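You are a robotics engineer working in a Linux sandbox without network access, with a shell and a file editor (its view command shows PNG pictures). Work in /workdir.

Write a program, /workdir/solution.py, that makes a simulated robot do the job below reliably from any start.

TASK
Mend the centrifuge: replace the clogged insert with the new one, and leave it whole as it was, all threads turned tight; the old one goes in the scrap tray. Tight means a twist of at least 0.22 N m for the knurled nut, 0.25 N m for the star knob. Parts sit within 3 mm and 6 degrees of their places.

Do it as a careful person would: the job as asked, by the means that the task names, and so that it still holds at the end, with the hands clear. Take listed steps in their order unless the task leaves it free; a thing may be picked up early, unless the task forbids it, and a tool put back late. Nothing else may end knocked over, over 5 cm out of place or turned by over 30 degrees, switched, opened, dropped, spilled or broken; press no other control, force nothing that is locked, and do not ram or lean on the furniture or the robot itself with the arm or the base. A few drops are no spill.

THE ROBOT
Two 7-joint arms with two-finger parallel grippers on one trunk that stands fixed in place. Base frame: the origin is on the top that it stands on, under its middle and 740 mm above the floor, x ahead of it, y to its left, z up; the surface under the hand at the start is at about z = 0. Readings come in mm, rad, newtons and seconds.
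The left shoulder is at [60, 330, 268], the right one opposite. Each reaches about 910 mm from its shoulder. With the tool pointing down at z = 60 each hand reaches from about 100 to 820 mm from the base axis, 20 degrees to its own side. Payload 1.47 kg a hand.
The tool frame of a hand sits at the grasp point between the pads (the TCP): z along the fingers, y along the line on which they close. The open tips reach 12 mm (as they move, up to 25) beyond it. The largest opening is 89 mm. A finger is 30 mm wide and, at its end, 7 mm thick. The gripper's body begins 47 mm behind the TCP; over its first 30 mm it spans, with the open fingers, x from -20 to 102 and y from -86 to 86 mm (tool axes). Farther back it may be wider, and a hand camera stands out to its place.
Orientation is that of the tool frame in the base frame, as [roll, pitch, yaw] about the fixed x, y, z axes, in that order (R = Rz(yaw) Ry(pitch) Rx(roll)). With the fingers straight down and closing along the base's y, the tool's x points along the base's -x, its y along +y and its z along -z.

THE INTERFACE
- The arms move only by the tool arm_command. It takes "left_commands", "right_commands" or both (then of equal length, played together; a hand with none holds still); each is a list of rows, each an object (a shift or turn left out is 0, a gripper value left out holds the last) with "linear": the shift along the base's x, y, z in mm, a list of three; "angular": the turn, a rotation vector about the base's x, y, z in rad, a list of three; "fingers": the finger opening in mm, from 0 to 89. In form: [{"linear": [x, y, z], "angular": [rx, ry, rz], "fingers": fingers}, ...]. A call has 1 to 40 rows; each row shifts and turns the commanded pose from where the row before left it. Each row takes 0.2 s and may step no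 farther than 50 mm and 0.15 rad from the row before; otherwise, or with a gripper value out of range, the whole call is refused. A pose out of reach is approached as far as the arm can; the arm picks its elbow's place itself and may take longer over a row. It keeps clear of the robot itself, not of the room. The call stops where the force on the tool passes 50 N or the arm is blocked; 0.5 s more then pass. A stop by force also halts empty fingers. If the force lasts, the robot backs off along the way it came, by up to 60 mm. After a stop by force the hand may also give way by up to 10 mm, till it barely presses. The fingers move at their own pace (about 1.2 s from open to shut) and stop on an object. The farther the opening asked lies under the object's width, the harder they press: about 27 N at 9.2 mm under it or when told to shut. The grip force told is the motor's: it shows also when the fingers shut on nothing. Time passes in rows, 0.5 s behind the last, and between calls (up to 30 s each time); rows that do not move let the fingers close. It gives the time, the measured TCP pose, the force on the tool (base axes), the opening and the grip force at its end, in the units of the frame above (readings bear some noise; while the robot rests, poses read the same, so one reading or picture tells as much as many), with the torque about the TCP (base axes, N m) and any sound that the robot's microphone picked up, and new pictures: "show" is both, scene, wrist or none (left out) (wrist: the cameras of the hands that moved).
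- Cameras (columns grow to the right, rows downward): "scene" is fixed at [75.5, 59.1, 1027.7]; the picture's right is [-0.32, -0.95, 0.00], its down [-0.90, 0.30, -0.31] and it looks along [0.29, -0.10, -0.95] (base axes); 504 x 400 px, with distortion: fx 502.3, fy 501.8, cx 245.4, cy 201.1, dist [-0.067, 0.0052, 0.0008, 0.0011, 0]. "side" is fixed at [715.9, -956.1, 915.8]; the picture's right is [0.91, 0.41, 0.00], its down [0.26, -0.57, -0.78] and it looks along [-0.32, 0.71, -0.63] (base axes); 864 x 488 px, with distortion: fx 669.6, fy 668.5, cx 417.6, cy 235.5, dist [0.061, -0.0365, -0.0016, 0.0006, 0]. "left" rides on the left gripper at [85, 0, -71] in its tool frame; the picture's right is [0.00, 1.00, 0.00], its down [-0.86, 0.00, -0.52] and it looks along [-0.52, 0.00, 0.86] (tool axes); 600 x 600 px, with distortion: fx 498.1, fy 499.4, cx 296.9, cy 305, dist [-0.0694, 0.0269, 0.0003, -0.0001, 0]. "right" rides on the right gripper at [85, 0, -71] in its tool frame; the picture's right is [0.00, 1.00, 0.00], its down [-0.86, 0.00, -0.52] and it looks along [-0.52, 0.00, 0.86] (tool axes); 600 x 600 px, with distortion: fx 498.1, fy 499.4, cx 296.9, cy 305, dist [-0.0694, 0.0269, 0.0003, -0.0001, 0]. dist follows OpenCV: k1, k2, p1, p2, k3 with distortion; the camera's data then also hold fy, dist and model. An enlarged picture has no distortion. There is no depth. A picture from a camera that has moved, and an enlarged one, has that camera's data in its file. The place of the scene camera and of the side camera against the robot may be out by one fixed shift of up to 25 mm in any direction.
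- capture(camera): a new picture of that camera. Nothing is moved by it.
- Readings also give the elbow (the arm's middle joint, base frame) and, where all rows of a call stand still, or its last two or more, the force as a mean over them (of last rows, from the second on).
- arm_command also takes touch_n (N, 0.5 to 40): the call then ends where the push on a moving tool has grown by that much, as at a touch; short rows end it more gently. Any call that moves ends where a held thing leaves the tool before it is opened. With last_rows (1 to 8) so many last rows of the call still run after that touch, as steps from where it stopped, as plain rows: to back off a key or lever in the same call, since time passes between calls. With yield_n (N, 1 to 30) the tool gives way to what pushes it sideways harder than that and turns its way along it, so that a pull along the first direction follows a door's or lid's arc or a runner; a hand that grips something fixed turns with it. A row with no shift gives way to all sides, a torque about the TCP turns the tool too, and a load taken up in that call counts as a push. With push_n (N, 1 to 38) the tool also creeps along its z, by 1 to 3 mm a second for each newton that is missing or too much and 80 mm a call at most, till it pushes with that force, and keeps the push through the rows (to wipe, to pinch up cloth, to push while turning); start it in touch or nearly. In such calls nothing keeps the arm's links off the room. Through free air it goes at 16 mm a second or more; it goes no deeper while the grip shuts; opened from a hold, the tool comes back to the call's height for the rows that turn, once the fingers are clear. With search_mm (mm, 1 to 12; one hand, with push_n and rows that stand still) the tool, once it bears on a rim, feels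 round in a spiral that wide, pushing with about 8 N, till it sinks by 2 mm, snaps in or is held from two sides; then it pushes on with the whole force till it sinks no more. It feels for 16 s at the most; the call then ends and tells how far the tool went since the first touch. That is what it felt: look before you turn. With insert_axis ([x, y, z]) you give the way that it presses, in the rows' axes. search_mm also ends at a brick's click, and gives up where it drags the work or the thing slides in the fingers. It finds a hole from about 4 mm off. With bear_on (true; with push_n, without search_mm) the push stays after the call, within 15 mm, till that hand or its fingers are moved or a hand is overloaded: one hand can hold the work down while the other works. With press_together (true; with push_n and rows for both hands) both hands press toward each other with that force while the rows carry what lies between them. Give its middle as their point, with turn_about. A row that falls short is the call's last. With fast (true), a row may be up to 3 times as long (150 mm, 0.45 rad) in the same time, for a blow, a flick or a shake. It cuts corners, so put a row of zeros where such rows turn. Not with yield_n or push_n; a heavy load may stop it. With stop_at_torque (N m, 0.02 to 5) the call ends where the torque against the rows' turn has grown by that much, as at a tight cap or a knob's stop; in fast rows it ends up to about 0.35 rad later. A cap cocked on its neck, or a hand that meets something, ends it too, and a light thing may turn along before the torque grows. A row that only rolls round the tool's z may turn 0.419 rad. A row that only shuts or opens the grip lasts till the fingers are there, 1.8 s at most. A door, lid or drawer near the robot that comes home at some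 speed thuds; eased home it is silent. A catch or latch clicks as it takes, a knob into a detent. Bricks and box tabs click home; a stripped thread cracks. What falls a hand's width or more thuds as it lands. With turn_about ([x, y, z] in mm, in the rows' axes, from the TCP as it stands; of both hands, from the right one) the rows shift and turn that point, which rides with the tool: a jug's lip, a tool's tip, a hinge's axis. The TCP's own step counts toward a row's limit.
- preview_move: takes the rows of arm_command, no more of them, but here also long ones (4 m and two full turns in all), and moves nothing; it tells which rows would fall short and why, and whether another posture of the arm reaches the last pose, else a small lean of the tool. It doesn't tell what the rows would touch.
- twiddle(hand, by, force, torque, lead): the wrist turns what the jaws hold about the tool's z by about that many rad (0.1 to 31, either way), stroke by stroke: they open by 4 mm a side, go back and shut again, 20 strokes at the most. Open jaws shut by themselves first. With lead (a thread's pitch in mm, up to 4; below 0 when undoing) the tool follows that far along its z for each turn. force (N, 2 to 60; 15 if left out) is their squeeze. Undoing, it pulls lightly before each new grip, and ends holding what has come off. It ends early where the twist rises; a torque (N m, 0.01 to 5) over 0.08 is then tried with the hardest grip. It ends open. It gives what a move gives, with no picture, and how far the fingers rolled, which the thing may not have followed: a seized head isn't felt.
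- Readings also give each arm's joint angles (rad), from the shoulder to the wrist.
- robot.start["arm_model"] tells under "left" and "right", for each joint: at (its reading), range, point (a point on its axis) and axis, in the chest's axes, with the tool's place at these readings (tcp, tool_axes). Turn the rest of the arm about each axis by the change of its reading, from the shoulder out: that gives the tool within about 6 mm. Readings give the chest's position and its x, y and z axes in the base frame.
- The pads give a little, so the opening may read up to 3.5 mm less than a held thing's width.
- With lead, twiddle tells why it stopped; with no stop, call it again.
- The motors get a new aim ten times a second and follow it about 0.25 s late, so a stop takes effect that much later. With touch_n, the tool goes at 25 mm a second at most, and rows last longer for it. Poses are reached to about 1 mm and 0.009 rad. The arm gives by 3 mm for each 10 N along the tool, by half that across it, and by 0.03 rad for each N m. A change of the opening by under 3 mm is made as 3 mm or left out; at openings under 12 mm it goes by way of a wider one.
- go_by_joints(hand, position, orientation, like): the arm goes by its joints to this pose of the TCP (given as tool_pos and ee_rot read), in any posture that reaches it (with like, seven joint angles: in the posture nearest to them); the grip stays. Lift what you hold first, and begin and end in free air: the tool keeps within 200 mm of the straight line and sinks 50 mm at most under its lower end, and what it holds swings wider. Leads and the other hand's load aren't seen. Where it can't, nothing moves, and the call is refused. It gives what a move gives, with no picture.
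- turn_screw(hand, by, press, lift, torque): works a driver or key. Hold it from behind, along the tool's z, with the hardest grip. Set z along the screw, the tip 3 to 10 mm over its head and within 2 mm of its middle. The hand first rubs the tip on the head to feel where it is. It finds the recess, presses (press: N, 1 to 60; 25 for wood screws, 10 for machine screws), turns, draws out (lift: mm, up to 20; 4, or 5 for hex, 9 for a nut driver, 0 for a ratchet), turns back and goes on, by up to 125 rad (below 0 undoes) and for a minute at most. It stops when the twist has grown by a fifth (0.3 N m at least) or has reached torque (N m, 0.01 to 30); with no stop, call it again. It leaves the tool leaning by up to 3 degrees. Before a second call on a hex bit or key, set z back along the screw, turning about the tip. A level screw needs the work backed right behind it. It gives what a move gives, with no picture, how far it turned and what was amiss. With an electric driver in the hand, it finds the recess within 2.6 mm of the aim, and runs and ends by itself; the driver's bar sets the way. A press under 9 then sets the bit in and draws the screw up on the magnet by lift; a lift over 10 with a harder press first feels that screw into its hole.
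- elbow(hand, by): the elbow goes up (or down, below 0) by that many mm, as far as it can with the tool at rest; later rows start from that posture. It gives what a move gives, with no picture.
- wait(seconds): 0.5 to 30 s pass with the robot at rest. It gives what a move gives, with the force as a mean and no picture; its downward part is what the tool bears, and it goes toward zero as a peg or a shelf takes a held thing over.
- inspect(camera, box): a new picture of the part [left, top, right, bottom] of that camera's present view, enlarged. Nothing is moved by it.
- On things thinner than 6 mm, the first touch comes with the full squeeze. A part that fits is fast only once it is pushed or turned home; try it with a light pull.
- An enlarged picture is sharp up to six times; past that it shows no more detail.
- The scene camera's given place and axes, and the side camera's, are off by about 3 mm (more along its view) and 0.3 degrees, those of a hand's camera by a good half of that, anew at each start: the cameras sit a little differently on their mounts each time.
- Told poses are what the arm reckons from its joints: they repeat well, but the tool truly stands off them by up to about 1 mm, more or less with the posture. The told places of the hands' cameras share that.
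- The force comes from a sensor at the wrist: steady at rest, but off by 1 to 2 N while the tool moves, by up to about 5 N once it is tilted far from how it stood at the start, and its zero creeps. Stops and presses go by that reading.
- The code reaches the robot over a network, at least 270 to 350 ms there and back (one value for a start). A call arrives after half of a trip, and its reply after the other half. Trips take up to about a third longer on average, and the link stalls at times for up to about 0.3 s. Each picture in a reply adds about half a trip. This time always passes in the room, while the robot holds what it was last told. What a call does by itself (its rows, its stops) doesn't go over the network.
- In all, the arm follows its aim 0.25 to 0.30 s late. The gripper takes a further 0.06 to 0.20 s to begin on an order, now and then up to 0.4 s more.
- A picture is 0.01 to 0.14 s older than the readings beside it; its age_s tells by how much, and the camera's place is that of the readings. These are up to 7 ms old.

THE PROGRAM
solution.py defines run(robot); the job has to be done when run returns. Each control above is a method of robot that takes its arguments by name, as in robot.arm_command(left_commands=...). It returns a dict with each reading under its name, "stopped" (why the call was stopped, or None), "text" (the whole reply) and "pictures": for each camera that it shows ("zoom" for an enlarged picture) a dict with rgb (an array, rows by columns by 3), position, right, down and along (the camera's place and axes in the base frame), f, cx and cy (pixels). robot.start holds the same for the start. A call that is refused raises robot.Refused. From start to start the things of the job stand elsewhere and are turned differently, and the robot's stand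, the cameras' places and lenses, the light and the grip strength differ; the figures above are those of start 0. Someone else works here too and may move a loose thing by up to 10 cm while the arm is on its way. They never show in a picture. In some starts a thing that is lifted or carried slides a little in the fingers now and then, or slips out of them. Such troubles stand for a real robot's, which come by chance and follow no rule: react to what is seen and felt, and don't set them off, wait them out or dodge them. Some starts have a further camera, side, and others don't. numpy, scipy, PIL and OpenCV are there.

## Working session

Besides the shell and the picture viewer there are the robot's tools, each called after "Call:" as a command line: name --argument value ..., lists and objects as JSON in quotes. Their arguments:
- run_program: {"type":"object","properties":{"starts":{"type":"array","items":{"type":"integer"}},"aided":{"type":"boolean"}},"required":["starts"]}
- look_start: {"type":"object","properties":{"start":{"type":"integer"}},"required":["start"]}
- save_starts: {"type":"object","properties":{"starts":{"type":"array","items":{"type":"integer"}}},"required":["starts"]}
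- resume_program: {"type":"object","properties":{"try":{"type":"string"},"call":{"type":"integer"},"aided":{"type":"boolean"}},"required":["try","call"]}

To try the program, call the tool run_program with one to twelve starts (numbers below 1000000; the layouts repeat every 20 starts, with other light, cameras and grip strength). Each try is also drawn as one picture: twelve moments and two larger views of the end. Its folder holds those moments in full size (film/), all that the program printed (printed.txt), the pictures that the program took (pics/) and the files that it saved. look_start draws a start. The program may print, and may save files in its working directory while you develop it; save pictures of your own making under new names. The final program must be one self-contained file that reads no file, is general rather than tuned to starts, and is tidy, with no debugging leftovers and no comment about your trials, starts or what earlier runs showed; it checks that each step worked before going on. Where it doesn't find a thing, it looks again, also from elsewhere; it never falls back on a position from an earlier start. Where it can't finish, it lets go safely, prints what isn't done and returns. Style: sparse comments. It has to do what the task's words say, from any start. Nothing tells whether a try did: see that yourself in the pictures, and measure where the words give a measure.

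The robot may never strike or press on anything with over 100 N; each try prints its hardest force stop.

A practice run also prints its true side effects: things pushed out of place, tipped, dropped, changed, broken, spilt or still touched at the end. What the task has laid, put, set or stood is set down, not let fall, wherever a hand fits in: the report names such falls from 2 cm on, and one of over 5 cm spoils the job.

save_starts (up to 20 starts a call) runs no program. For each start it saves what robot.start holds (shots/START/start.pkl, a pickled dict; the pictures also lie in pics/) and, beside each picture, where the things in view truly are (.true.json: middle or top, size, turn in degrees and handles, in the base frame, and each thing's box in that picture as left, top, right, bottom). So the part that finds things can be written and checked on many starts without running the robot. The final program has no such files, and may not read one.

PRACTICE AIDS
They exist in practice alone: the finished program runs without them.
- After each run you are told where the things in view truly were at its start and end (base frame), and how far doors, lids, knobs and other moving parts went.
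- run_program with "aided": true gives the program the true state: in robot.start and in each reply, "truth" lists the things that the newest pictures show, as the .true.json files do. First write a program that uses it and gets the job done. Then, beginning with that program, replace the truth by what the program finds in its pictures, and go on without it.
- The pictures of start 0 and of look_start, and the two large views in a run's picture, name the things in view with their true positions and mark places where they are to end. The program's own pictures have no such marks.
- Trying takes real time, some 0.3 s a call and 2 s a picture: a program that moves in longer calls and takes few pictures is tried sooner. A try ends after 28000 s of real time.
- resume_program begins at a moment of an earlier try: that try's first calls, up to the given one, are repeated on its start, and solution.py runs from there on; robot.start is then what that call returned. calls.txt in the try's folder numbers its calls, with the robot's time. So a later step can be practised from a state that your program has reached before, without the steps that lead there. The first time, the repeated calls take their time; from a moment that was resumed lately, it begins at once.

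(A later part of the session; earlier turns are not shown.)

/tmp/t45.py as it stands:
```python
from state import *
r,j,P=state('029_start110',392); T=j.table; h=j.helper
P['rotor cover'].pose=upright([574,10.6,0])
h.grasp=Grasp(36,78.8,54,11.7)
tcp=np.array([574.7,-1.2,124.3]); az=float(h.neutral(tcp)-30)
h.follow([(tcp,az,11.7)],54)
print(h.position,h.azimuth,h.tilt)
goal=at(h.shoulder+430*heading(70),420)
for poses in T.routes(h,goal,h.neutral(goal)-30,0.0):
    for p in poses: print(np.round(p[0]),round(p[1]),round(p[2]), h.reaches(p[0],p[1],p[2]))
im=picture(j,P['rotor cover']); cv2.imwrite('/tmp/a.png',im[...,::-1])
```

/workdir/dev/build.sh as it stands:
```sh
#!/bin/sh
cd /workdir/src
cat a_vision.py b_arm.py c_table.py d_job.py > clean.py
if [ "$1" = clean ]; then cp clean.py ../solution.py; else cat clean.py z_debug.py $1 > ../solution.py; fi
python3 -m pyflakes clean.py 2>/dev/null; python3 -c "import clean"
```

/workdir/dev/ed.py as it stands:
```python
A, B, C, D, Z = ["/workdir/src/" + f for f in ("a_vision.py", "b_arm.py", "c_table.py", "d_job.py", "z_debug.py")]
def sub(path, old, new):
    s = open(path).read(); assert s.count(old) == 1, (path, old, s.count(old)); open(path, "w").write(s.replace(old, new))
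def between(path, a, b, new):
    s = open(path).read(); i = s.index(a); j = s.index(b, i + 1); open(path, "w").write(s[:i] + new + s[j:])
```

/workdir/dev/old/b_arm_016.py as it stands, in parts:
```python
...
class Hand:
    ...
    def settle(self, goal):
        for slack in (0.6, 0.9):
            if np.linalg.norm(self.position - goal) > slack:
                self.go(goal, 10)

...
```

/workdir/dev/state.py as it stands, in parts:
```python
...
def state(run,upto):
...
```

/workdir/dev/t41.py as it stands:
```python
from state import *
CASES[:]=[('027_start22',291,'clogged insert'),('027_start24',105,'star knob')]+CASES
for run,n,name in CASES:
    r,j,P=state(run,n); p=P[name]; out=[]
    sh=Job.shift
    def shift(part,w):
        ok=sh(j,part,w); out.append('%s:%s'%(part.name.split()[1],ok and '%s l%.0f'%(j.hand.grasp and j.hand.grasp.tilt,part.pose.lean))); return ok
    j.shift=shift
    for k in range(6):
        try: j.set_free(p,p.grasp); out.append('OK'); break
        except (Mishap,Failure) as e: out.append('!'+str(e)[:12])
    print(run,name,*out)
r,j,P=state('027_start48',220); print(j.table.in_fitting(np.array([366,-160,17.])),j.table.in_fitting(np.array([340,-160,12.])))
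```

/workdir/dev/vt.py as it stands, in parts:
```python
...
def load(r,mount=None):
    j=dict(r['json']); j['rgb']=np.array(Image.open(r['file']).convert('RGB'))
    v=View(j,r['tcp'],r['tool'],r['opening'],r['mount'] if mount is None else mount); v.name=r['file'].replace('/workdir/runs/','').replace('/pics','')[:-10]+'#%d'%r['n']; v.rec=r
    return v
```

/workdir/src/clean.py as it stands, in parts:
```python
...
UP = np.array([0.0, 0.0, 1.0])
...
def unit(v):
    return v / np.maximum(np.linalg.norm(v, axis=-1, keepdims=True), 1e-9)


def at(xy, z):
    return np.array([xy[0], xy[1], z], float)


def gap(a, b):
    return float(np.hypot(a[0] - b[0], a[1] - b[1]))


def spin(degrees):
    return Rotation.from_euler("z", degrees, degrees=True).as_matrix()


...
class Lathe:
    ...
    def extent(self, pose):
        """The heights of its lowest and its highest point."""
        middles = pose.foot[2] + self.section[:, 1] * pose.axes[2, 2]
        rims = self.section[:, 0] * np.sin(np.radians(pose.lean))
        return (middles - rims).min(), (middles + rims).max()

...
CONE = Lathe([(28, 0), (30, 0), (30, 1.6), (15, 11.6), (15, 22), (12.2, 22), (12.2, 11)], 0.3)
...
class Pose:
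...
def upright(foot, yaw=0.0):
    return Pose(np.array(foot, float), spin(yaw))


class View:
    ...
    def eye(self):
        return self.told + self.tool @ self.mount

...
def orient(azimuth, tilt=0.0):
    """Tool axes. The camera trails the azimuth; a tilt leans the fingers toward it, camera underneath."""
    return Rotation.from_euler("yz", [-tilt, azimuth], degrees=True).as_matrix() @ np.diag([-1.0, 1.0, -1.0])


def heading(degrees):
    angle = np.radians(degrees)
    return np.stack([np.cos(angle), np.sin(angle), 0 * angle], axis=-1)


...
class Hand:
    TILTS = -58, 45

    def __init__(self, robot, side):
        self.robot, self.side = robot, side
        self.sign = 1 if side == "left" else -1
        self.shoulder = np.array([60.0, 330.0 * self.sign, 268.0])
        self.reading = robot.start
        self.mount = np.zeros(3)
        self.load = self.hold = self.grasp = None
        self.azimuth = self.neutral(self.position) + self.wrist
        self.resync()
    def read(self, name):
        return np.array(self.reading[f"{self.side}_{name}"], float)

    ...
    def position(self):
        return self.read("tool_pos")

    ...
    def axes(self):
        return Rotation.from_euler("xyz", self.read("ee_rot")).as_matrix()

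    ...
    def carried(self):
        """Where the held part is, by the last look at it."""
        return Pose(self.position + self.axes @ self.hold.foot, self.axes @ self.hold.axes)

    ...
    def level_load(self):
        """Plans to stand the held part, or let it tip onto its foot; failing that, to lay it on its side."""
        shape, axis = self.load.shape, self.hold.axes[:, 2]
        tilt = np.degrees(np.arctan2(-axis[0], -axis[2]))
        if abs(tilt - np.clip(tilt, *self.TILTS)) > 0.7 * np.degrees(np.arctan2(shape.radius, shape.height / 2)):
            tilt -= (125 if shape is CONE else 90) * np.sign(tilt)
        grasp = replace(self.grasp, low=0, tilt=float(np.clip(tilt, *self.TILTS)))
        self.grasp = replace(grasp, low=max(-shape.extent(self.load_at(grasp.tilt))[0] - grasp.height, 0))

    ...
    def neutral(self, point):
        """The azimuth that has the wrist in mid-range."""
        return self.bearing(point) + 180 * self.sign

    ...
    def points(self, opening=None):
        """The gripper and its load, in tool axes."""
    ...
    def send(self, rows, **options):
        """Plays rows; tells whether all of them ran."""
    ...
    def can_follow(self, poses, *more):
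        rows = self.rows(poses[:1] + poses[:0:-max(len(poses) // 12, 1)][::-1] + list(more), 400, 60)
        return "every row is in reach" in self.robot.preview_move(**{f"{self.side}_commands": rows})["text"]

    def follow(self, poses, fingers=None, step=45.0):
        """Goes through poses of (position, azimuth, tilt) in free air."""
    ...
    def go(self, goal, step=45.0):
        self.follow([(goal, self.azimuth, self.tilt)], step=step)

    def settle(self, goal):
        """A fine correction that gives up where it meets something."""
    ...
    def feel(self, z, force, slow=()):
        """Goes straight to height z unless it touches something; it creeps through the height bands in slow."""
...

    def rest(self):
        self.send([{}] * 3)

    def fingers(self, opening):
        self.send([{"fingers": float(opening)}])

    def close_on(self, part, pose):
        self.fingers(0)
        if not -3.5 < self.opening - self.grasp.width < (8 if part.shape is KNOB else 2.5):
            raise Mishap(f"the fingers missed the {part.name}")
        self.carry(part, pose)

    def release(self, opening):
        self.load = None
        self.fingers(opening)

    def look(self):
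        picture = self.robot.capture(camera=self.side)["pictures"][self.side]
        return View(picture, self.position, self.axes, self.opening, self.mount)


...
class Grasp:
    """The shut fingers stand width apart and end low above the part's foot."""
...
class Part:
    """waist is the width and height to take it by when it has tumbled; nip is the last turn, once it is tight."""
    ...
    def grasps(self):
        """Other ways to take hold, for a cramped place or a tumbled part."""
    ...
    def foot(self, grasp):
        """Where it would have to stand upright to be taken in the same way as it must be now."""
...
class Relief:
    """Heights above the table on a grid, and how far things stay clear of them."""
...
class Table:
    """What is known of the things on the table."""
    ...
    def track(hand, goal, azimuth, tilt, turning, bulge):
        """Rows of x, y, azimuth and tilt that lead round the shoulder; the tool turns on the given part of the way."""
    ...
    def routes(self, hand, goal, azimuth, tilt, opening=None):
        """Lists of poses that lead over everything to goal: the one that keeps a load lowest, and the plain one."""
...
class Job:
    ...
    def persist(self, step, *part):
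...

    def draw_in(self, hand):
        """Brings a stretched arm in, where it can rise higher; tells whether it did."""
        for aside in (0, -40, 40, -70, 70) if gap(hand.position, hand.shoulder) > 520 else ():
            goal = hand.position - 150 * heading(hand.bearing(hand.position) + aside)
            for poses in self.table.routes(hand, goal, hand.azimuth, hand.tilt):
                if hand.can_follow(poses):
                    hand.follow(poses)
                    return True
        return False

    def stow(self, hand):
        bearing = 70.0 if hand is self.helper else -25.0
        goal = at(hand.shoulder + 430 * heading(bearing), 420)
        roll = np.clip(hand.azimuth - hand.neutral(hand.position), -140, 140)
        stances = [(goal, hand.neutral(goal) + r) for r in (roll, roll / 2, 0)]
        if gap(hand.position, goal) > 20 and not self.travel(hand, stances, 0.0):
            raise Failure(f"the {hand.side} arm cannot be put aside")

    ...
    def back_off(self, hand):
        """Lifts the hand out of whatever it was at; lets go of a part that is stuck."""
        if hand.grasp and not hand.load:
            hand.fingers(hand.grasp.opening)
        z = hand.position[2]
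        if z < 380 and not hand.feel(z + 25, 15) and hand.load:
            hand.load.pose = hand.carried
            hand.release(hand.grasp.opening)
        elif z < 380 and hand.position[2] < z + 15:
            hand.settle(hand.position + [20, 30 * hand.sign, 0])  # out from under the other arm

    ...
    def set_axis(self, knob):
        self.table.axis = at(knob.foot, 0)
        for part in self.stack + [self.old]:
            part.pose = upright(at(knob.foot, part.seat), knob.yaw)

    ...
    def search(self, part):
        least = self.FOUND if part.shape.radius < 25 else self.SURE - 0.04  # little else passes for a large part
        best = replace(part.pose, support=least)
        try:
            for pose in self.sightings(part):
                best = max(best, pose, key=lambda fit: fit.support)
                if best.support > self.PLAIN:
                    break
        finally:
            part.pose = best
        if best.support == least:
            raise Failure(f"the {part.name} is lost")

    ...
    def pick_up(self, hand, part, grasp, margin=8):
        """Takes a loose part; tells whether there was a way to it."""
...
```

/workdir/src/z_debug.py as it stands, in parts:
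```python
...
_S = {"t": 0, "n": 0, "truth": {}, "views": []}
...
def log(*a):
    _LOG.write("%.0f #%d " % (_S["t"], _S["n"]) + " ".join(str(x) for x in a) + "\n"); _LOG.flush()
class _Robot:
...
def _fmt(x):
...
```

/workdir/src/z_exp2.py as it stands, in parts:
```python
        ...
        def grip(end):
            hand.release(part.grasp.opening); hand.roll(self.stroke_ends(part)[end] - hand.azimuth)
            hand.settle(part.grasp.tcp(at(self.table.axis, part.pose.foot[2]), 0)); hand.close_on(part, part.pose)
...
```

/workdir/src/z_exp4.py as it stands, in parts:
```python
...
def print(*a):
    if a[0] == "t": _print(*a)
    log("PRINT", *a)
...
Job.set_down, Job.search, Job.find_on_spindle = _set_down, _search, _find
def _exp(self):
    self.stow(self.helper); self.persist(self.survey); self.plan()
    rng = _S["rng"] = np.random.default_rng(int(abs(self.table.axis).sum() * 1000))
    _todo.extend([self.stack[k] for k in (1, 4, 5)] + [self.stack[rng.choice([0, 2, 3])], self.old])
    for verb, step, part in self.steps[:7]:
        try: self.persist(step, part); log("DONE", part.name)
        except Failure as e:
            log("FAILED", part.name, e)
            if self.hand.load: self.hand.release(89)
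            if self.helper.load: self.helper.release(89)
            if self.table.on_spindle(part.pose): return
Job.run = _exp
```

```bash
cd /workdir/runs; awk '$1>=1312 && $1<=1408' 030_start0/log.txt | grep -v "! \|< travel\|elbow\|fallen" | cut -c1-200 | head -60; echo; awk '$1>=705 && $1<=753' 030_start7/log.txt | grep -v "! \|elbow\|fallen" | cut -c1-220 | head -60
```

```text
1312 #681   r send<rest<overlook 3 [470.6, -85.9, 241.8] q7 -6 F [-1.6, -0.8, -0.2] Tz -0.03 w 88.4 0.1  
1312 #682 < examine separator cone [465.3, -19.6, 11.0] = P([464.01, -20.26, 22.77] y-180 l179 s0.97)
1312 #682 TELL found separator cone est [464.0, -20.0, 12.0] l179 s0.97 true ([464.0, -21.0, 11.0], 180)
1318 #684   r send<follow<_follow2 12 [435.6, -41.6, 419.8] q7 -6 F [-1.7, -0.8, -0.4] Tz -0.05 w 88.4 0.1  
1320 #685   r send<rest<overlook 3 [435.7, -41.6, 419.5] q7 -6 F [-1.7, -0.9, -0.4] Tz -0.05 w 88.4 0.1  
1320 #686 < find_tray = P([283.83, -280.33, 0.0] y39 l0 s0.62)
1320 #686 > park separator cone
1320 #686 > set_free separator cone G(30 12.4 t45)
1320 #686 > shift separator cone G(30 12.4 t45)
1320 #686 > pick_up right separator cone G(60 -18.0 t0) 8
1326 #688   r send<follow<_follow2 19 [464.6, -19.8, 279.7] q7 -120 F [-1.0, -0.8, -0.3] Tz -0.02 w 88.4 0.0  
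1335 #689   r send<feel<pick_up 11 [464.8, -19.3, 78.5] q7 -118 F [-0.8, -0.8, -0.2] Tz -0.01 w 88.4 0.0  
1335 #690    sight CONE P([463.07, -20.22, 23.21] y180 l179 s0.92) d [-0.93, 0.04, 0.45]
1335 #690       truth separator cone err [-1.0, 0.8, 1.2]
1337 #691   r send<settle<pick_up 2 [463.3, -20.1, 78.9] q7 -118 F [-1.2, -0.6, -0.3] Tz -0.02 w 88.4 0.1  
1340 #692   r send<feel<pick_up 3 [462.8, -20.2, 24.1] q7 -118 F [-1.2, -1.0, -0.3] Tz -0.02 w 88.4 0.0  
1343 #693   r send<fingers<close_on 1 [462.7, -20.1, 24.2] q7 -118 F [-1.1, -0.7, -0.2] Tz -0.02 w 59.5 26.3  
1345 #694   r send<follow<_follow2 6 [463.2, -20.5, 67.0] q7 -119 F [-1.2, -0.8, -1.0] Tz -0.03 w 59.5 26.8  
1345 #695    sight_load CONE P([462.73, -20.03, 65.98] y180 l179 s0.74) d [-0.85, 0.58, -0.04]
1345 #695       truth separator cone err [-1.4, 1.0, 1.0]
1345 #695 < pick_up = True
1345 #695 > stand right G(30 12.4 t45)
1345 #695 > set_down right
1356 #697   r send<follow<_follow2 40 [355.2, -456.6, 134.6] q7 12 F [-1.2, -0.8, -0.5] Tz -0.03 w 59.5 26.2  
1360 #698   r send<follow<_follow2 15 [351.8, -469.8, 134.7] q7 138 F [-1.3, 0.4, 1.3] Tz 0.15 w 59.5 26.5  
1360 #699    sight_load CONE P([351.09, -471.26, 134.1] y-66 l125 s0.77) d [-0.23, -0.34, -0.5]
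1360 #699       truth separator cone err [0.2, -0.1, 1.8]
1368 #700   r send<feel<set_down 16 [351.9, -470.2, 26.9] q7 168 F [-1.1, 0.8, 2.8] Tz 0.15 w 59.5 26.8 stopped in row 14 (right hand): the force on the tool changed by as much as was asked; the 
1369 #701   r send<fingers<release 1 [351.8, -470.3, 26.8] q7 168 F [-1.4, 0.3, 1.8] Tz 0.16 w 87.6 0.0  
1369 #702    sight CONE P([350.19, -470.95, 25.18] y-66 l125 s0.65) d [-0.99, 0.71, -1.12]
1369 #702       truth separator cone err [-0.3, 0.2, 0.8]
1372 #703   r send<follow<_follow2 5 [351.4, -470.1, 89.7] q7 155 F [-1.3, 0.2, 1.9] Tz 0.14 w 87.6 0.1  
1372 #703 TELL put separator cone est [349.0, -480.0, 19.0] l125 s0.65 true ([349.0, -480.0, 18.0], 127)
1372 #703 < shift = True
1372 #703 > shift separator cone G(30 12.4 t45)
1372 #703 > pick_up right separator cone G(60 -18.0 t45) 8
1377 #705   r send<follow<_follow2 18 [350.3, -476.1, 179.1] q7 36 F [-1.7, -1.8, -1.9] Tz -0.17 w 87.6 0.0  
1381 #706   r send<feel<pick_up 5 [349.7, -475.7, 93.8] q7 27 F [-1.5, -1.8, -1.8] Tz -0.13 w 87.6 0.1  
1381 #707    sight CONE P([350.25, -470.52, 25.18] y-67 l127 s0.85) d [0.06, 0.43, 0.0]
1381 #707       truth separator cone err [-0.2, 0.8, 0.6]
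1386 #708   r send<feel<pick_up 4 [350.5, -475.6, 30.5] q7 20 F [-1.7, -1.9, -1.9] Tz -0.16 w 87.6 0.0  
1388 #709   r send<fingers<close_on 1 [350.3, -475.6, 30.7] q7 20 F [-1.6, -1.7, -1.6] Tz -0.15 w 59.5 26.1  
1390 #710   r send<follow<_follow2 6 [349.6, -475.6, 72.7] q7 25 F [-1.4, -1.5, -2.3] Tz -0.14 w 59.5 26.6  
1390 #711    sight_load CONE P([350.07, -470.34, 66.71] y-67 l127 s0.81) d [0.52, 0.18, -0.47]
1390 #711       truth separator cone err [-0.3, 1.0, 0.1]
1390 #711 < pick_up = True
1390 #711 > stand right G(30 12.4 t45)
1390 #711 > set_down right
1399 #713   r send<follow<_follow2 35 [350.2, -479.7, 53.8] q7 -168 F [-1.6, -1.5, -2.2] Tz -0.17 w 59.5 26.2  
1399 #714    sight_load CONE P([351.4, -472.22, 48.44] y-125 l24 s0.87) d [-0.63, 0.69, -1.57]
1399 #714       truth separator cone err [0.3, 1.2, -2.5]
1404 #715   r send<feel<set_down 12 [350.1, -480.3, 24.0] q7 -171 F [-1.8, -2.0, -1.5] Tz -0.18 w 59.5 26.1 stopped in row 10 (right hand): the force on the tool changed by as much as was asked; the 
1406 #716   r send<fingers<release 1 [350.1, -480.2, 24.0] q7 -171 F [-1.7, -1.6, -1.9] Tz -0.18 w 87.6 0.1  
1406 #717    sight CONE P([351.87, -473.11, 0.0] y-125 l0 s0.89) d [0.57, -0.29, 0.0]
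1406 #717       truth separator cone err [-0.1, 0.9, 0.0]
1408 #718   r send<follow<_follow2 3 [349.3, -479.3, 62.1] q7 -167 F [-1.8, -1.6, -1.9] Tz -0.2 w 87.6 0.1  
1408 #718 TELL put separator cone est [352.0, -473.0, 11.0] l0 s0.89 true ([352.0, -474.0, 11.0], 0)
1408 #718 < shift = True
1408 #718 DONE separator cone
1408 #718 > scrap clogged insert

705 #339   r send<rest<overlook 3 [75.6, -81.0, 241.7] q7 -8 F [1.6, -0.6, 0.6] Tz 0.13 w 88.3 0.2  
705 #340 < examine separator cone [15.5, -110.9, 11.0] = P([14.63, -110.47, 0.0] y-120 l0 s0.89)
705 #340 TELL found separator cone est [15.0, -110.0, 11.0] l0 s0.89 true ([15.0, -110.0, 11.0], 0)
712 #342   r send<follow<_follow2 14 [9.1, -84.8, 420.5] q7 -12 F [1.6, -0.7, 0.4] Tz 0.12 w 88.3 0.1  
713 #343 < travel right -31.0 = True
714 #344   r send<rest<overlook 3 [9.2, -84.9, 420.6] q7 -12 F [1.6, -0.6, 0.5] Tz 0.12 w 88.3 0.1  
714 #345 < find_tray = None
714 #345 > park separator cone
714 #345 > set_free separator cone G(30 12.4 t45)
714 #345 > shift separator cone G(30 12.4 t45)
714 #345 < shift = False
714 #345 > make_room separator cone
714 #345 PRINT there is no way to the separator cone; looking again
714 #345 > recover separator cone
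719 #346   r send<fingers<back_off 1 [9.2, -84.9, 420.5] q7 -12 F [1.8, -0.6, 0.5] Tz 0.14 w 54.3 0.1  
719 #346 > search separator cone
722 #348   r send<follow<_follow2 3 [8.9, -85.2, 419.5] q7 -12 F [1.6, -0.5, 0.6] Tz 0.13 w 88.3 0.1  
723 #349 < travel right -31.0 = True
724 #350   r send<rest<overlook 3 [9.0, -85.1, 419.5] q7 -12 F [1.8, -0.6, 0.5] Tz 0.14 w 88.3 0.1  
730 #353   r send<follow<_follow2 14 [-50.7, -106.1, 242.4] q7 -17 F [1.5, -0.3, 1.0] Tz 0.11 w 88.3 0.1  
732 #354 < travel right -31.0 = True
734 #355   r send<rest<overlook 3 [-50.6, -106.0, 242.6] q7 -15 F [1.6, -0.4, 1.0] Tz 0.12 w 88.3 0.1  
737 #358   r send<follow<_follow2 7 [75.2, -80.6, 241.5] q7 -9 F [1.1, -0.2, 0.4] Tz 0.1 w 88.3 0.0  
737 #358 < travel right -31.0 = True
738 #359   r send<rest<overlook 3 [74.9, -80.6, 241.6] q7 -9 F [1.1, -0.6, 0.4] Tz 0.1 w 88.3 0.0  
738 #360 < examine separator cone [15.7, -110.3, 11.0] = P([14.94, -109.95, 0.0] y0 l0 s0.87)
738 #360 TELL found separator cone est [15.0, -110.0, 11.0] l0 s0.87 true ([15.0, -110.0, 11.0], 0)
745 #362   r send<follow<_follow2 14 [9.3, -84.9, 420.1] q7 -13 F [1.5, -0.4, 1.0] Tz 0.12 w 88.3 0.1  
746 #363 < travel right -31.0 = True
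748 #364   r send<rest<overlook 3 [9.4, -85.0, 420.0] q7 -13 F [1.3, -0.4, 0.8] Tz 0.1 w 88.3 0.0  
748 #365 < find_tray = None
748 #365 > park separator cone
748 #365 > set_free separator cone G(30 12.4 t45)
748 #365 > shift separator cone G(30 12.4 t45)
748 #365 < travel right 0.0 = False
748 #365 FAILED separator cone the right arm cannot be put aside
748 #365 > scrap clogged insert
748 #365 > take_off clogged insert
748 #365 < travel right 45 169.3 89 = False
748 #365 PRINT there is no way to the spindle for the clogged insert; looking again
748 #365 > recover clogged insert
752 #366   r send<fingers<back_off 1 [9.4, -85.0, 420.0] q7 -13 F [1.3, -0.5, 0.6] Tz 0.11 w 54.3 0.0  
752 #366 > search clogged insert
752 #366 < travel right 0.0 = False
752 #366 PRINT no view of the spindle can be reached; looking again
752 #366 > recover clogged insert
753 #367   r send<fingers<back_off 1 [9.4, -85.0, 420.0] q7 -13 F [1.6, -0.2, 0.8] Tz 0.13 w 54.3 0.1  
753 #367 > search clogged insert
753 #367 < travel right 0.0 = False
753 #367 PRINT no view of the spindle can be reached; looking again
753 #367 > recover clogged insert
```

```bash
cd /workdir/runs; cat > ../dev/t47.py <<'E'
import glob,re
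for f in sorted(glob.glob('/workdir/runs/0[23]*_start*/log.txt')):
    L=[l for l in open(f).read().split('\n') if 'truth' not in l]
    for i,l in enumerate(L):
        if re.search(r'sight_load CONE .* l1[123]\d ',l) and 'set_down' in L[i+1]:
            t=[x for x in L[i-4:i] if '< travel' in x]
            o=[x for x in L[i+1:i+6] if ' sight CONE' in x]
            g=lambda x:re.search(r'(\[.*?\]) q7.*F (\[.*?\])',x).groups() if ' F ' in x else None
            print(f.split('/')[-2],t and t[-1].split('travel')[1][:14],re.search(r'l1\d\d',l).group(0),g(L[i+1]),g(L[i+2]),o and o[0].split(' y')[1][:16])
E
python3 ../dev/t47.py
```

```text
022_start8  right -45.0 4 l110 ('[199.2, -96.5, 35.5]', '[0.4, 0.6, 1.8]') ('[199.2, -96.5, 35.5]', '[0.4, 0.5, 1.3]') 169 l111 s0.22) 
023_start77  right -9.9 45 l125 ('[401.0, -450.0, 31.6]', '[0.4, -0.4, -0.7]') ('[401.1, -450.0, 31.7]', '[0.3, -0.3, -0.2]') -116 l125 s0.21)
023_start77  right -10.2 4 l125 ('[400.2, -450.3, 31.4]', '[-0.7, -0.6, 0.3]') ('[400.2, -450.3, 31.4]', '[-0.9, -0.6, 0.4]') -170 l126 s0.89)
027_start24  right -10.3 3 l125 ('[349.8, -0.3, 32.3]', '[-0.2, 0.8, -0.4]') ('[349.8, -0.3, 32.3]', '[-0.2, 0.8, -0.5]') -171 l125 s0.17)
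027_start24  right -10.1 3 l125 ('[349.9, 0.7, 33.0]', '[0.1, 1.1, -0.5]') ('[349.9, 0.6, 32.9]', '[0.1, 1.0, -0.8]') 92 l126 s0.21) d
027_start24  right -10.2 3 l125 ('[350.4, 0.4, 32.3]', '[-0.2, 0.5, -0.5]') ('[350.4, 0.4, 32.3]', '[-0.2, 0.6, -0.5]') 166 l125 s0.20) 
027_start24  right -11.7 3 l125 ('[324.7, -49.2, 30.6]', '[0.4, 0.7, -1.3]') ('[324.8, -49.1, 30.6]', '[0.4, 0.7, -1.0]') -55 l125 s0.19) 
027_start24  right -10.2 3 l125 ('[525.5, -150.1, 32.4]', '[0.7, 1.2, -0.4]') ('[525.5, -150.3, 32.4]', '[0.4, 1.0, -0.8]') -64 l126 s0.18) 
027_start24  right -10.2 3 l125 ('[525.8, -150.7, 32.4]', '[0.3, 0.7, -0.7]') ('[525.7, -150.7, 32.4]', '[0.0, 0.8, -0.8]') -173 l125 s0.14)
027_start24  right -11.2 3 l125 ('[524.8, -149.4, 31.0]', '[0.3, 0.8, -0.2]') ('[524.2, -150.1, 31.1]', '[0.3, 0.8, -0.8]') -150 l125 s0.62)
030_start0  right -54.5 3 l125 ('[351.9, -470.2, 26.9]', '[-1.1, 0.8, 2.8]') ('[351.8, -470.3, 26.8]', '[-1.4, 0.3, 1.8]') -66 l125 s0.65) 
030_start2  right 9.1 30  l125 ('[475.7, -24.5, 32.3]', '[-0.4, -1.0, 0.1]') ('[475.7, -24.4, 32.2]', '[-0.5, -1.0, 0.3]') -146 l127 s0.24)
030_start2  right -10.0 3 l125 ('[473.6, -24.1, 31.5]', '[-0.5, -0.7, 0.3]') ('[473.7, -24.1, 31.7]', '[-0.5, -0.6, 0.5]') -56 l125 s0.18) 
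030_start2  right -11.5 3 l125 ('[474.8, -24.6, 29.8]', '[-1.1, -0.8, 0.8]') ('[473.7, -24.8, 29.8]', '[-0.8, -0.8, 0.7]') -44 l124 s0.20) 
030_start2  right -9.9 30 l125 ('[500.2, -24.6, 32.5]', '[-0.9, -1.1, 0.2]') ('[500.2, -24.6, 32.4]', '[-0.8, -1.1, 0.2]') -179 l125 s0.21)
030_start2  right -9.9 30 l125 ('[500.4, -24.9, 31.3]', '[-0.2, -0.8, 0.1]') ('[500.4, -24.9, 31.2]', '[-0.3, -0.8, -0.2]') 174 l125 s0.18) 
030_start2  right -9.7 30 l125 ('[524.7, -25.0, 33.0]', '[-0.4, -0.5, 0.8]') ('[524.6, -25.1, 33.0]', '[-0.5, -0.8, 0.5]') 152 l125 s0.16) 
030_start2  right -11.2 3 l125 ('[525.4, -24.6, 31.3]', '[-0.5, -0.6, -0.1]') ('[525.7, -24.6, 31.5]', '[-0.4, -0.7, 0.1]') -62 l125 s0.19) 
030_start2  right -11.6 3 l125 ('[525.4, -24.7, 32.1]', '[-0.5, -0.5, 0.7]') ('[525.4, -24.7, 32.0]', '[-0.7, -0.4, 0.3]') -62 l126 s0.17) 
030_start2  right -11.7 3 l125 ('[551.3, -49.5, 30.6]', '[-0.4, -1.3, 0.7]') ('[551.3, -49.5, 30.6]', '[-0.2, -1.3, -0.2]') -136 l125 s0.18)
030_start2  right -11.3 3 l125 ('[550.8, -50.6, 29.9]', '[-0.5, -0.9, 0.5]') ('[550.8, -50.6, 29.9]', '[-0.4, -1.0, -0.1]') 162 l125 s0.17) 
030_start2  right -10.6 3 l125 ('[474.8, -24.6, 30.5]', '[-0.7, -1.2, 0.0]') ('[475.0, -24.6, 30.6]', '[-0.7, -1.2, 0.3]') -144 l125 s0.18)
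030_start2  right -11.1 3 l125 ('[474.9, -24.8, 31.8]', '[-0.3, -0.9, 0.4]') ('[474.9, -24.8, 31.7]', '[-0.5, -1.0, 0.1]') -121 l125 s0.20)
030_start5  right 9.1 30  l125 ('[149.9, 126.2, 31.9]', '[-0.2, 0.4, 0.4]') ('[149.5, 125.4, 31.8]', '[-0.3, 0.3, 0.1]') 161 l125 s0.87) 
```

```bash
cd /workdir/runs; sed -n 372,382p 030_start2/calls.txt | cut -c1-150; grep mount 030_start2/log.txt; sed -n 1,400p ../dev/seg.sh; awk '$1>=351 && $1<=377' 030_start2/log.txt | grep -v "! \|< travel\|elbow" | cut -c1-200 | head -40
```

```text
372 740.4 s arm_command
373 742.5 s arm_command
374 742.8 s capture
375 743.9 s preview_move
376 750.4 s arm_command
377 752.2 s elbow
378 752.6 s capture
379 757.0 s arm_command
380 758.6 s arm_command
381 759.0 s capture
382 760.5 s arm_command
1854 #930 mount [-2.07, 1.15, 1.52] axis [321.61596021 100.35287227   0.        ]
#!/bin/sh
# seg.sh run pattern nth lines
f=/workdir/runs/$1/log.txt
n=$(grep -n -E "$2" $f | sed -n "${3:-1}p" | cut -d: -f1)
tail -n +$n $f | grep -v -E "truth .* err|send<rest|elbow \[|travel right -31.0 = True|^[0-9]+ #[0-9]+ ! (fetch|set_free|shift|stand|park) " | head -${4:-25} | sed -E 's/ F \[.*\] Tz \S+//; s/stopped in row ([0-9]+) \(\w+ hand\): /STOP\1 /; s/right hand would fall short: //; s/\(1 is at the shoulder\)//' | cut -c1-${5:-170}
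353 #168   r send<follow<_follow2 20 [249.8, -187.3, 74.1] q7 -65 F [-0.8, -0.4, 0.4] Tz 0.05 w 46.4 0.0  
355 #169   r send<feel<pick_up 1 [250.2, -187.3, 60.2] q7 -63 F [-0.4, -0.2, 0.7] Tz 0.02 w 46.4 0.1  
355 #170    sight COLLAR P([254.15, -190.62, -2.22] y134 l2 s0.34) d [1.22, -1.43, -3.79]
355 #170       truth thrust collar err [2.9, -0.6, -2.1]
355 #170 PRINT the thrust collar is not where it was; looking again
355 #170 > recover thrust collar
357 #171   r send<fingers<back_off 1 [250.1, -187.2, 60.4] q7 -63 F [-0.5, -0.1, 0.7] Tz 0.02 w 46.4 0.0  
359 #172   r send<feel<back_off 2 [250.0, -188.0, 85.5] q7 -67 F [-0.6, 0.1, 0.3] Tz 0.02 w 46.4 0.1  
359 #172 > search thrust collar
365 #174   r send<follow<_follow2 20 [261.8, -182.2, 420.8] q7 -6 F [-0.4, -0.9, 0.6] Tz 0.01 w 88.8 0.1  
366 #175   r send<rest<overlook 3 [261.9, -182.2, 420.6] q7 -6 F [-0.4, -0.9, 0.6] Tz 0.01 w 88.8 0.0  
371 #178   r send<follow<_follow2 12 [225.8, -142.3, 232.2] q7 -10 F [0.0, -1.0, 0.7] Tz 0.05 w 88.8 0.0  
372 #179   r send<rest<overlook 3 [225.8, -142.3, 232.3] q7 -10 F [0.0, -0.9, 0.7] Tz 0.03 w 88.8 0.1  
375 #182   r send<follow<_follow2 6 [287.2, -227.9, 232.4] q7 -6 F [-0.2, -0.5, 0.9] Tz 0.01 w 88.8 0.1  
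377 #183   r send<rest<overlook 3 [287.1, -227.6, 232.4] q7 -6 F [-0.2, -0.5, 0.8] Tz 0.01 w 88.8 0.1  
377 #184    fallen 2 [253.0, -187.0, 0.0] P([253.05, -189.0, 1.78] y134 l7 s0.90) truth [([251.0, -190.0, 6.0], 180)]
377 #184 < examine thrust collar [253.3, -187.2, 6.1] = P([253.05, -189.0, 1.78] y134 l7 s0.90)
377 #184 TELL found thrust collar est [253.0, -188.0, 8.0] l7 s0.90 true ([251.0, -190.0, 6.0], 180)
```

```bash
cd /workdir/src; cat > z_exp5.py <<'E'


def run(robot):
    robot = _Robot(robot)
    job = Job(robot); hand = job.hand; cone = job.cone
    hand.mount[:] = [-2.07, 1.15, 1.52]
    def truth():
        hand.look(); t = _S["truth"].get(cone.name); return t and (t["centre"], t["tilt"])
    hand.grasp = Grasp(60, -18, 88, 9)
    # hold as measured: lean 125, foot
    top = unit(np.array([0, 0, np.cos(np.radians(125))]) + np.sin(np.radians(125)) * heading(hand.azimuth) * -1)
    print("start", hand.position, hand.azimuth, hand.tilt, truth())
    hand.load = cone; hand.hold = Pose(np.zeros(3), np.eye(3))
    spot = np.array([476.0, -25, 0])
    hand.follow([(hand.position + 10 * UP, hand.azimuth, -45.0)])
    hand.feel(20, 4, [(0, 40)]); hand.release(88); print("inverted", truth())
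    for trial, (depth, squeeze, pick, place) in enumerate([(2, 0, -45, 45), (2, 57, -45, 45), (2, 0, 45, -58), (1, 57, 45, -58), (0, 57, 45, -58), (1, 57, -45, 45)]):
        t = truth()
        hand.go(at(hand.position, 80))
        az = hand.azimuth
        if not t: print("no truth"); return
        if t[1] < 90:   # invert it again
            g = Grasp(60, -18, 88, float(-place if abs(place) < 50 else 45))
            print("standing"); return
        g = hand.grasp = Grasp(60, -18, 88, float(pick))
        cone.pose = Pose(at(t[0], 22), np.diag([1.0, -1, -1]))
        tcp = g.tcp(cone.foot(g), az)
        hand.follow([(at(tcp, 80), az, float(pick))], 88); hand.settle(at(tcp, 70)); hand.feel(tcp[2], 5)
        hand.close_on(cone, cone.pose)
        hand.go(hand.position + 35 * UP)
        hand.follow([(hand.position, az, float(place))])
        print(trial, "held", hand.carried.lean, truth())
        touch = hand.position[2] - cone.shape.extent(hand.carried)[0]
        hand.feel(touch - 6, 4, [(touch - 7, touch + 8)])
        if squeeze: hand.send([{"fingers": float(squeeze)}])
        print("  touch", hand.position, hand.opening, hand.read("gripper_force"), hand.read("contact_force"))
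        lean, back = hand.carried.lean, -unit(at(hand.carried.axes[:, 2], 0))
        arc = np.radians(np.linspace(lean, 52, 7))
        path = 30 * (np.outer(np.cos(arc), back) + np.outer(np.sin(arc), UP))
        hand.load = None
        hand.send([{"linear": [0, 0, -depth]}] + [{"linear": d.tolist()} for d in np.diff(path, axis=0)] + [{}] * 2)
        print("  rolled", hand.position, hand.opening, hand.read("contact_force"), truth())
        hand.release(88); print("  released", truth())
        t = truth()
        if t and t[1] < 90:
            hand.go(at(hand.position, 80))
            g = hand.grasp = Grasp(60, -10, 88, 0.0)
            # turn it over again: take the rim from above, swing it and let it fall
            g = hand.grasp = Grasp(30, 12.4, 55, 45.0); tcp = g.tcp(at(t[0], 0), az)
            hand.follow([(at(tcp, 80), az, 45.0)], 55); hand.settle(at(tcp, 70)); hand.feel(tcp[2], 5); hand.fingers(0)
            hand.follow([(at(spot, 70), az, 45.0), (at(spot, 70), az, -58.0)]); hand.feel(20, 3, [(0, 50)]); hand.fingers(70); hand.rest()
            print("  flipped", truth())
E
cd ../dev; ./build.sh z_exp5.py
```

```text
(no output)
```

Call:
resume_program --try "030_start2" --call 377 --aided true

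```text
start 2: the program ran to its end; ended at 1044 s after 152 calls; force stops 0; side effects: none; picture: runs/031_start2/film.png
truly, at the start (base frame, mm): new insert middle [216.0, 128.0, 27.0], turned -12.0 degrees; outer cover middle [320.0, 100.0, 99.0], turned -90.0 degrees; star knob middle [320.0, 100.0, 180.0], turned -90.0 degrees; scrap tray top [166.0, -114.0, 4.0], turned -94.0 degrees
truly, at the end (base frame, mm): new insert middle [214.0, 131.0, 27.0], turned -15.0 degrees; separator cone middle [472.0, 6.0, 18.0], turned -18.0 degrees; rotor cover middle [324.0, -249.0, 42.0], turned -120.0 degrees; thrust collar middle [251.0, -190.0, 6.0], turned 27.0 degrees; outer cover middle [402.0, -350.0, 71.0], turned 6.0 degrees; knurled nut middle [474.0, 85.0, 7.0], turned -18.0 degrees; star knob middle [449.0, -126.0, 11.0], turned -32.0 degrees; clogged insert middle [321.0, 100.0, 67.0], turned -89.0 degrees; scrap tray top [166.0, -114.0, 4.0], turned -94.0 degrees; scrap tray middle [166.0, -114.0, 15.0], turned -94.0 degrees; rotor liner box middle [610.0, -320.0, 35.0], turned -76.0 degrees; leaflet middle [529.0, 418.0, 133.0], turned -86.0 degrees
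start [475.4 -24.6  62.3] -83.58683543307869 9.110123408772214 ([476.0, -37.0, 49.0], 126)
inverted ([475.0, -20.0, 11.0], 180)
0 held 89.81638593391142 ([476.0, -41.0, 59.0], 90)
  touch [475.2 -24.1  35.2] 59.2 25.2 [-1.1 -0.5  0.3]
  rolled [473.7  -2.4  32.2] 59.2 [-2.2  1.   9.8] ([475.0, -19.0, 31.0], 72)
  released ([469.0, -4.0, 11.0], 0)
  flipped ([473.0, 6.0, 18.0], 127)
1 held 90.21745598957018 ([474.0, -9.0, 57.0], 37)
  touch [473.8   1.7  29. ] 59.6 9.0 [-2.   0.   0.1]
  rolled [474.   16.4  26.4] 59.6 [-2.4 -8.2 14. ] ([474.0, 8.0, 22.0], 25)
  released ([473.0, 12.0, 11.0], 0)
  flipped ([475.0, -12.0, 11.0], 180)
2 held 76.98179232854176 ([473.0, 9.0, 63.0], 77)
  touch [475.4  -6.9  30.5] 59.6 25.7 [ 0.  -2.4  0.9]
  rolled [476.4 -19.4  24.6] 59.6 [-0.1 -2.1  4.8] ([475.0, -5.0, 29.0], 49)
  released ([476.0, -6.0, 11.0], 0)
  flipped ([473.0, 6.0, 18.0], 127)
3 held 76.8102901326064 ([471.0, 21.0, 61.0], 130)
  touch [472.5  10.2  25.2] 59.6 6.8 [-0.2 -2.6 -0.1]
  rolled [473.    2.2  23.3] 59.6 [0.  1.9 6.8] ([472.0, 12.0, 22.0], 129)
  released ([471.0, 27.0, 11.0], 180)
4 held 76.86758147946647 ([468.0, 48.0, 63.0], 77)
  touch [470.2  31.2  29.9] 59.6 6.6 [-0.3 -2.5 -0.1]
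  rolled [471.6  19.3  24.7] 59.6 [ 0.4 -2.4  1.1] ([470.0, 34.0, 29.0], 53)
  released ([470.0, 29.0, 11.0], 0)
  flipped ([473.0, 6.0, 18.0], 127)
5 held 89.93029597391488 ([473.0, -9.0, 58.0], 37)
  touch [473.3   1.9  28.2] 59.6 9.6 [-1.3 -0.2  0.6]
  rolled [473.1  17.5  26.5] 59.6 [-2.3 -6.9 11.1] ([474.0, 8.0, 23.0], 26)
  released ([473.0, 6.0, 11.0], 0)
  flipped ([472.0, 6.0, 18.0], 127)
```

```bash
cd /workdir/dev; cat > t48.py <<'E'
from state import *
r,j,P=state('030_start7',364); T=j.table; h=j.hand
tcp=np.array([9.4,-85,420.]); az=float(h.neutral(tcp)-13+0*180)
h.follow([(tcp,float(h.neutral(tcp)),-31.0)],88.3)
goal=at(h.shoulder+430*heading(-25),420)
for g,t in ((goal,0.0),(at(T.axis,245),0.0),(at((330,230),420),-31.0)):
    path=T.track(h,g,h.neutral(g),t,(0,1),0); pts=h.points(None)
    sw=np.array([at(p,0)+pts@orient(*p[2:]).T for p in path])
    print(len(T.routes(h,g,h.neutral(g),t)),np.hypot(sw[:,:,0]+10,sw[:,:,1]).min(axis=1).round())
E
python3 t48.py
```

```text
0 [ 37.  27.  46.  44.  57.  84. 112. 137. 164. 192. 222. 252. 276. 300.
 325. 350. 377. 403. 429. 455. 481. 507. 532. 556. 580. 603. 625.]
0 [ 37.  18.  36.  27.  43.  69.  95. 123. 154. 187. 220. 253.]
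0 [ 37.  10.   9.   3.   1.   3.  21.  52.  70.  83.  95. 109. 128. 150.
 174. 199. 225.]
```

```bash
cd /workdir/dev; cat > x1.py <<'E'
from ed import *
between(D,'''    def draw_in(self, hand):''','''    def stow(self''','''    def draw_in(self, hand):
        """Frees an arm that is too far out to rise, or too near the mast to turn; tells whether it did."""
        if gap(hand.position, hand.shoulder) < 520 and gap(hand.position, Table.POSTS[0]) > 200:
            return False
        inward = unit(at(hand.shoulder + 380 * heading(-25 * hand.sign) - hand.position, 0))
        for aside in (0, -40, 40, -75, 75):
            for poses in self.table.routes(hand, hand.position + 150 * spin(aside) @ inward, hand.azimuth, hand.tilt):
                if hand.can_follow(poses):
                    hand.follow(poses)
                    return True
        return False

''')
sub(D,'''                if best.support > self.PLAIN:
                    break
''','''                if best.support > self.PLAIN + 0.05 * np.clip(len(self.failed) - 1, 0, 2):
                    break
''')
sub(B,'''        if abs(tilt - np.clip(tilt, *self.TILTS)) > 0.7 * np.degrees(np.arctan2(shape.radius, shape.height / 2)):
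''','''        tips_back = CONE_ROLLS if shape is CONE else 0.7 * np.degrees(np.arctan2(shape.radius, shape.height / 2))
        if abs(tilt - np.clip(tilt, *self.TILTS)) > tips_back:
''')
sub(B,'''    def rest(self):''','''    def tip_load(self):
        """Rolls the held part on its rim toward its foot; it swivels in a loosened grip."""
        pose = self.carried
        arc = np.radians(np.linspace(pose.lean, 50, 7))[:, None]
        path = self.load.shape.radius * (np.sin(arc) * UP - np.cos(arc) * unit(at(pose.axes[:, 2], 0)))
        self.send([{"fingers": self.grasp.width - 3.0}])
        self.send([{"linear": step.tolist()} for step in np.vstack([-UP, np.diff(path, axis=0)])] + [{}])

    def rest(self):''')
sub(B,'''    TILTS = -58, 45
''','''    TILTS = -58, 45
    CONE_ROLLS = 100  # the lean up to which the cone can be rolled onto its foot
''')
sub(B,'tips_back = CONE_ROLLS if','slack = self.CONE_ROLLS if')
sub(B,'> tips_back:','> slack:')
sub(D,'''        pose = hand.carried
        part.pose, part.setbacks = upright(at(pose.foot, floor), pose.yaw) if pose.lean < 60 else pose, 0
''','''        rolls = part.shape is CONE and 55 < hand.carried.lean < hand.CONE_ROLLS + 3
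        if rolls:
            hand.tip_load()
        pose = hand.carried
        part.pose, part.setbacks = upright(at(pose.foot, floor), pose.yaw) if pose.lean < 60 or rolls else pose, 0
''')
E
python3 x1.py; ./build.sh; python3 t45.py | grep follow; cat >> t48.py <<'E'
f=h.follow
def fol(poses,*a,**k):
    print('follow',[np.round(p[0]).tolist() for p in poses[::3]]); f(poses,*a,**k)
h.follow=fol
j.stow(h); print(h.position)
E
python3 t48.py | tail -3; python3 t41.py
```

```text
follow [[575.0, -1.0, 288.0], [541.0, 36.0, 333.0], [487.0, 88.0, 333.0]]
follow [[469.0, 105.0, 333.0], [500.0, 188.0, 343.0], [515.0, 276.0, 353.0], [513.0, 365.0, 363.0], [493.0, 452.0, 373.0], [457.0, 534.0, 383.0], [405.0, 606.0, 393.0], [339.0, 667.0, 403.0], [263.0, 713.0, 413.0]]
follow [[9.0, -85.0, 420.0], [85.0, -89.0, 420.0], [156.0, -116.0, 420.0]]
follow [[156.0, -116.0, 420.0], [229.0, -124.0, 420.0], [304.0, -156.0, 420.0], [370.0, -213.0, 420.0], [418.0, -285.0, 420.0], [446.0, -367.0, 420.0], [455.0, -454.0, 420.0]]
[ 449.71234843 -511.72585255  420.        ]
027_start22 clogged insert insert:False knob:0 l0 insert:False !there is no  insert:False !there is no  insert:False !there is no  insert:-29.251258743051537 l90 insert:-58.0 l0 OK
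027_start24 star knob knob:False !there is no  knob:False !there is no  knob:False !there is no  knob:False !there is no  knob:False !there is no  knob:False !there is no 
025_start3 new insert insert:False collar:0 l0 insert:False !there is no  insert:False !there is no  insert:-58.0 l0 OK
025_start6 rotor cover cover:False cover:0 l0 cover:0.34358345052976347 l90 cover:0.0 l90 cover:False nut:0 l0 !the rotor co cover:False !there is no  cover:-58.0 l0 OK
025_start7 clogged insert insert:False collar:False cover:0 l0 insert:45.0 l0 OK
025_start9 outer cover cover:False !there is no  cover:0.00807172779265386 l90 cover:-44.999999999999964 l0 OK
025_start13 rotor cover cover:False !there is no  cover:False !there is no  cover:False !there is no  cover:45.0 l90 cover:-58.0 l0 OK
025_start2 star knob knob:False !there is no  knob:-45.07933399324631 l90 knob:-44.99999999999998 l0 OK
025_start5 rotor cover cover:False !there is no  cover:False !there is no  cover:-44.322002603875795 l0 OK
025_start16 separator cone cone:5.620556171161444 l0 OK
025_start16 clogged insert insert:False cover:0 l0 insert:-58.0 l0 OK
True False
```

```bash
cd /workdir/src; python3 - <<'E'
import pickle,zlib,base64,numpy as np
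d=pickle.load(open('/workdir/runs/030_start2/dump.pkl','rb'))
blob=base64.b64encode(zlib.compress(d['fixed'].astype(np.int16).tobytes())).decode()
open('z_exp6.py','w').write('''
import zlib, base64
_FIXED = "%s"
'''%blob+'''
def _exp(self):
    job, hand, cone, T = self, self.hand, self.cone, self.table
    hand.mount[:] = [-2.07, 1.15, 1.52]
    T.fixed = np.frombuffer(zlib.decompress(base64.b64decode(_FIXED)), np.int16).reshape(Relief.SIZE).astype(float)
    self.set_axis(upright([321.6, 100.35, 0])); T.tray = upright([167, -112, 0], 86); self.new.pose = upright([215, 131, 0])
    for p, xy in zip(self.stack, [(450, -125), (402, -350), (252, -189), (474, 76), (325, -249)]): p.pose = upright(at(xy, 0))
    def truth():
        t = _S["truth"].get(cone.name); return t and (t["centre"], t["tilt"])
    hand.grasp = Grasp(60, -18, 88, 9)
    hand.follow([(hand.position + 10 * UP, hand.azimuth, -45.0)])
    hand.feel(20, 4, [(0, 40)]); hand.release(88); hand.look(); print("inverted", truth())
    hand.go(at(hand.position, 90))
    for trial, tilts in enumerate([None, (-45,), (25,), (0,), (-25,), (45,)]):
        t = truth()
        cone.pose = upright(at(t[0], 0)); self.failed = []
        self.search(cone)
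        if tilts:
            cone.grasps = lambda: ([g for g in Part.grasps(cone) if g.tilt in tilts] if not done else []) or Part.grasps(cone)
        done = []
        sd = Job.set_down
        def set_down(*a):
            done.append(1); sd(self, *a); print("  put", _fmt(cone.pose), truth())
        self.set_down = set_down
        self.persist(self.park, cone); print(trial, tilts, "stands", truth(), len(done), _S["t"])
        # turn it over
        g = Grasp(60, -18, 88, 45.0); g = Grasp(30, 12.4, 55, 45.0)
        self.pick_up(hand, cone, g); hand.go(hand.position + 20 * UP)
        hand.grasp = replace(g, tilt=-58.0)
        hand.load = None
        hand.follow([(hand.position, hand.azimuth, -58.0)]); hand.go(at(hand.position, 62)); hand.fingers(70); hand.rest(); hand.look(); print("flipped", truth())
        hand.go(at(hand.position, 90))
Job.run = _exp
_S["cap_t"] = 3000
''')
E
cd ../dev; ./build.sh z_exp6.py
```

```text
(no output)
```

Call:
resume_program --try "030_start2" --call 377 --aided true

```text
start 2: the program ran to its end; ended at 763 s after 5 calls; force stops 0; side effects: none; picture: runs/032_start2/film.png
truly, at the start (base frame, mm): new insert middle [216.0, 128.0, 27.0], turned -12.0 degrees; outer cover middle [320.0, 100.0, 99.0], turned -90.0 degrees; star knob middle [320.0, 100.0, 180.0], turned -90.0 degrees; scrap tray top [166.0, -114.0, 4.0], turned -94.0 degrees
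truly, at the end (base frame, mm): 
inverted None
Traceback (most recent call last):
  File "solution.py", line 1889, in run
    try: _run(_Robot(robot))
         ~~~~^^^^^^^^^^^^^^^
  File "solution.py", line 1793, in run
    job.run()
    ~~~~~~~^^
  File "solution.py", line 1914, in _exp
    cone.pose = upright(at(t[0], 0)); self.failed = []
                           ~^^^
TypeError: 'NoneType' object is not subscriptable

t 762.6
```

```bash
cd /workdir/runs; cat 032_start2/log.txt | cut -c1-200 | head -20; head -12 031_start2/log.txt | cut -c1-200; ls 032_start2 032_start2/pics; tail -8 032_start2/calls.txt
```

```text
755 #1   r send<follow<_exp 8 [475.1, -24.4, 72.5] q7 -129 F [-0.1, -2.0, -0.3] Tz -0.03 w 59.2 25.1  
759 #2   r send<feel<_exp 16 [475.8, -24.2, 28.9] q7 -134 F [-0.1, -1.8, 0.3] Tz -0.05 w 59.2 25.0 stopped in row 12 (right hand): the force on the tool changed by as much as was asked; the 
761 #3   r send<fingers<release 1 [475.8, -24.2, 28.9] q7 -134 F [-0.2, -1.8, 0.2] Tz -0.05 w 88.0 0.1  
763 #5   r send<follow<go 3 [475.0, -24.3, 89.5] q7 -126 F [0.1, -2.0, 0.2] Tz -0.03 w 88.0 0.1  
763 #5 Traceback (most recent call last):
  File "solution.py", line 1889, in run
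    try: _run(_Robot(robot))
         ~~~~^^^^^^^^^^^^^^^
  File "solution.py", line 1793, in run
    job.run()
    ~~~~~~~^^
  File "solution.py", line 1914, in _exp
    cone.pose = upright(at(t[0], 0)); self.failed = []
                           ~^^^
TypeError: 'NoneType' object is not subscriptable

763 #5 mount [-2.07, 1.15, 1.52] axis [321.6  100.35   0.  ]
755 #2   r send<follow<run 8 [475.3, -24.4, 72.4] q7 -129 F [0.0, -1.8, 0.1] Tz -0.04 w 59.2 25.7  
760 #3   r send<feel<run 16 [475.9, -24.1, 28.7] q7 -135 F [-0.1, -1.8, 0.4] Tz -0.05 w 59.2 25.1 stopped in row 13 (right hand): the force on the tool changed by as much as was asked; the 
761 #4   r send<fingers<release 1 [475.9, -24.1, 28.7] q7 -135 F [-0.3, -1.9, 0.1] Tz -0.05 w 88.0 0.1  
764 #7   r send<follow<go 3 [475.1, -24.8, 80.1] q7 -127 F [-0.2, -1.9, 0.2] Tz -0.05 w 88.0 0.0  
765 #8   r send<follow<run 2 [476.0, -23.8, 79.9] q7 -127 F [-0.4, -2.1, 0.5] Tz -0.06 w 88.0 0.1  
767 #9   r send<settle<run 3 [475.1, -23.8, 69.9] q7 -129 F [-0.4, -2.0, 0.4] Tz -0.07 w 88.0 0.0  
769 #10   r send<feel<run 3 [475.0, -24.2, 27.7] q7 -135 F [-0.2, -1.8, 0.4] Tz -0.04 w 88.0 0.1  
772 #11   r send<fingers<close_on 1 [475.4, -24.3, 28.0] q7 -135 F [-0.2, -1.8, 0.7] Tz -0.03 w 59.2 25.4  
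773 #12   r send<follow<go 2 [474.8, -24.1, 62.8] q7 -130 F [-0.1, -1.9, -0.2] Tz -0.06 w 59.2 25.7  
776 #13   r send<follow<run 13 [475.1, -23.8, 63.0] q7 -37 F [-1.6, -0.2, -0.1] Tz 0.19 w 59.2 24.7  
780 #15   r send<feel<run 12 [475.2, -24.1, 35.2] q7 -37 F [-1.1, -0.5, 0.3] Tz 0.13 w 59.2 25.2 stopped in row 8 (right hand): the force on the tool changed by as much as was asked; the  
783 #16   r send<run<<module> 9 [473.7, -2.4, 32.2] q7 -36 F [-2.2, 1.0, 9.8] Tz 0.2 w 59.2 25.1  
032_start2:
calls.txt
dump.pkl
film
film.png
log.txt
pics
printed.txt
solution.py

032_start2/pics:
432_right.json
432_right.png
375 743.9 s preview_move
376 750.4 s arm_command
377 752.2 s elbow
378 754.7 s arm_command
379 759.0 s arm_command
380 760.6 s arm_command
381 761.0 s capture
382 762.6 s arm_command
```

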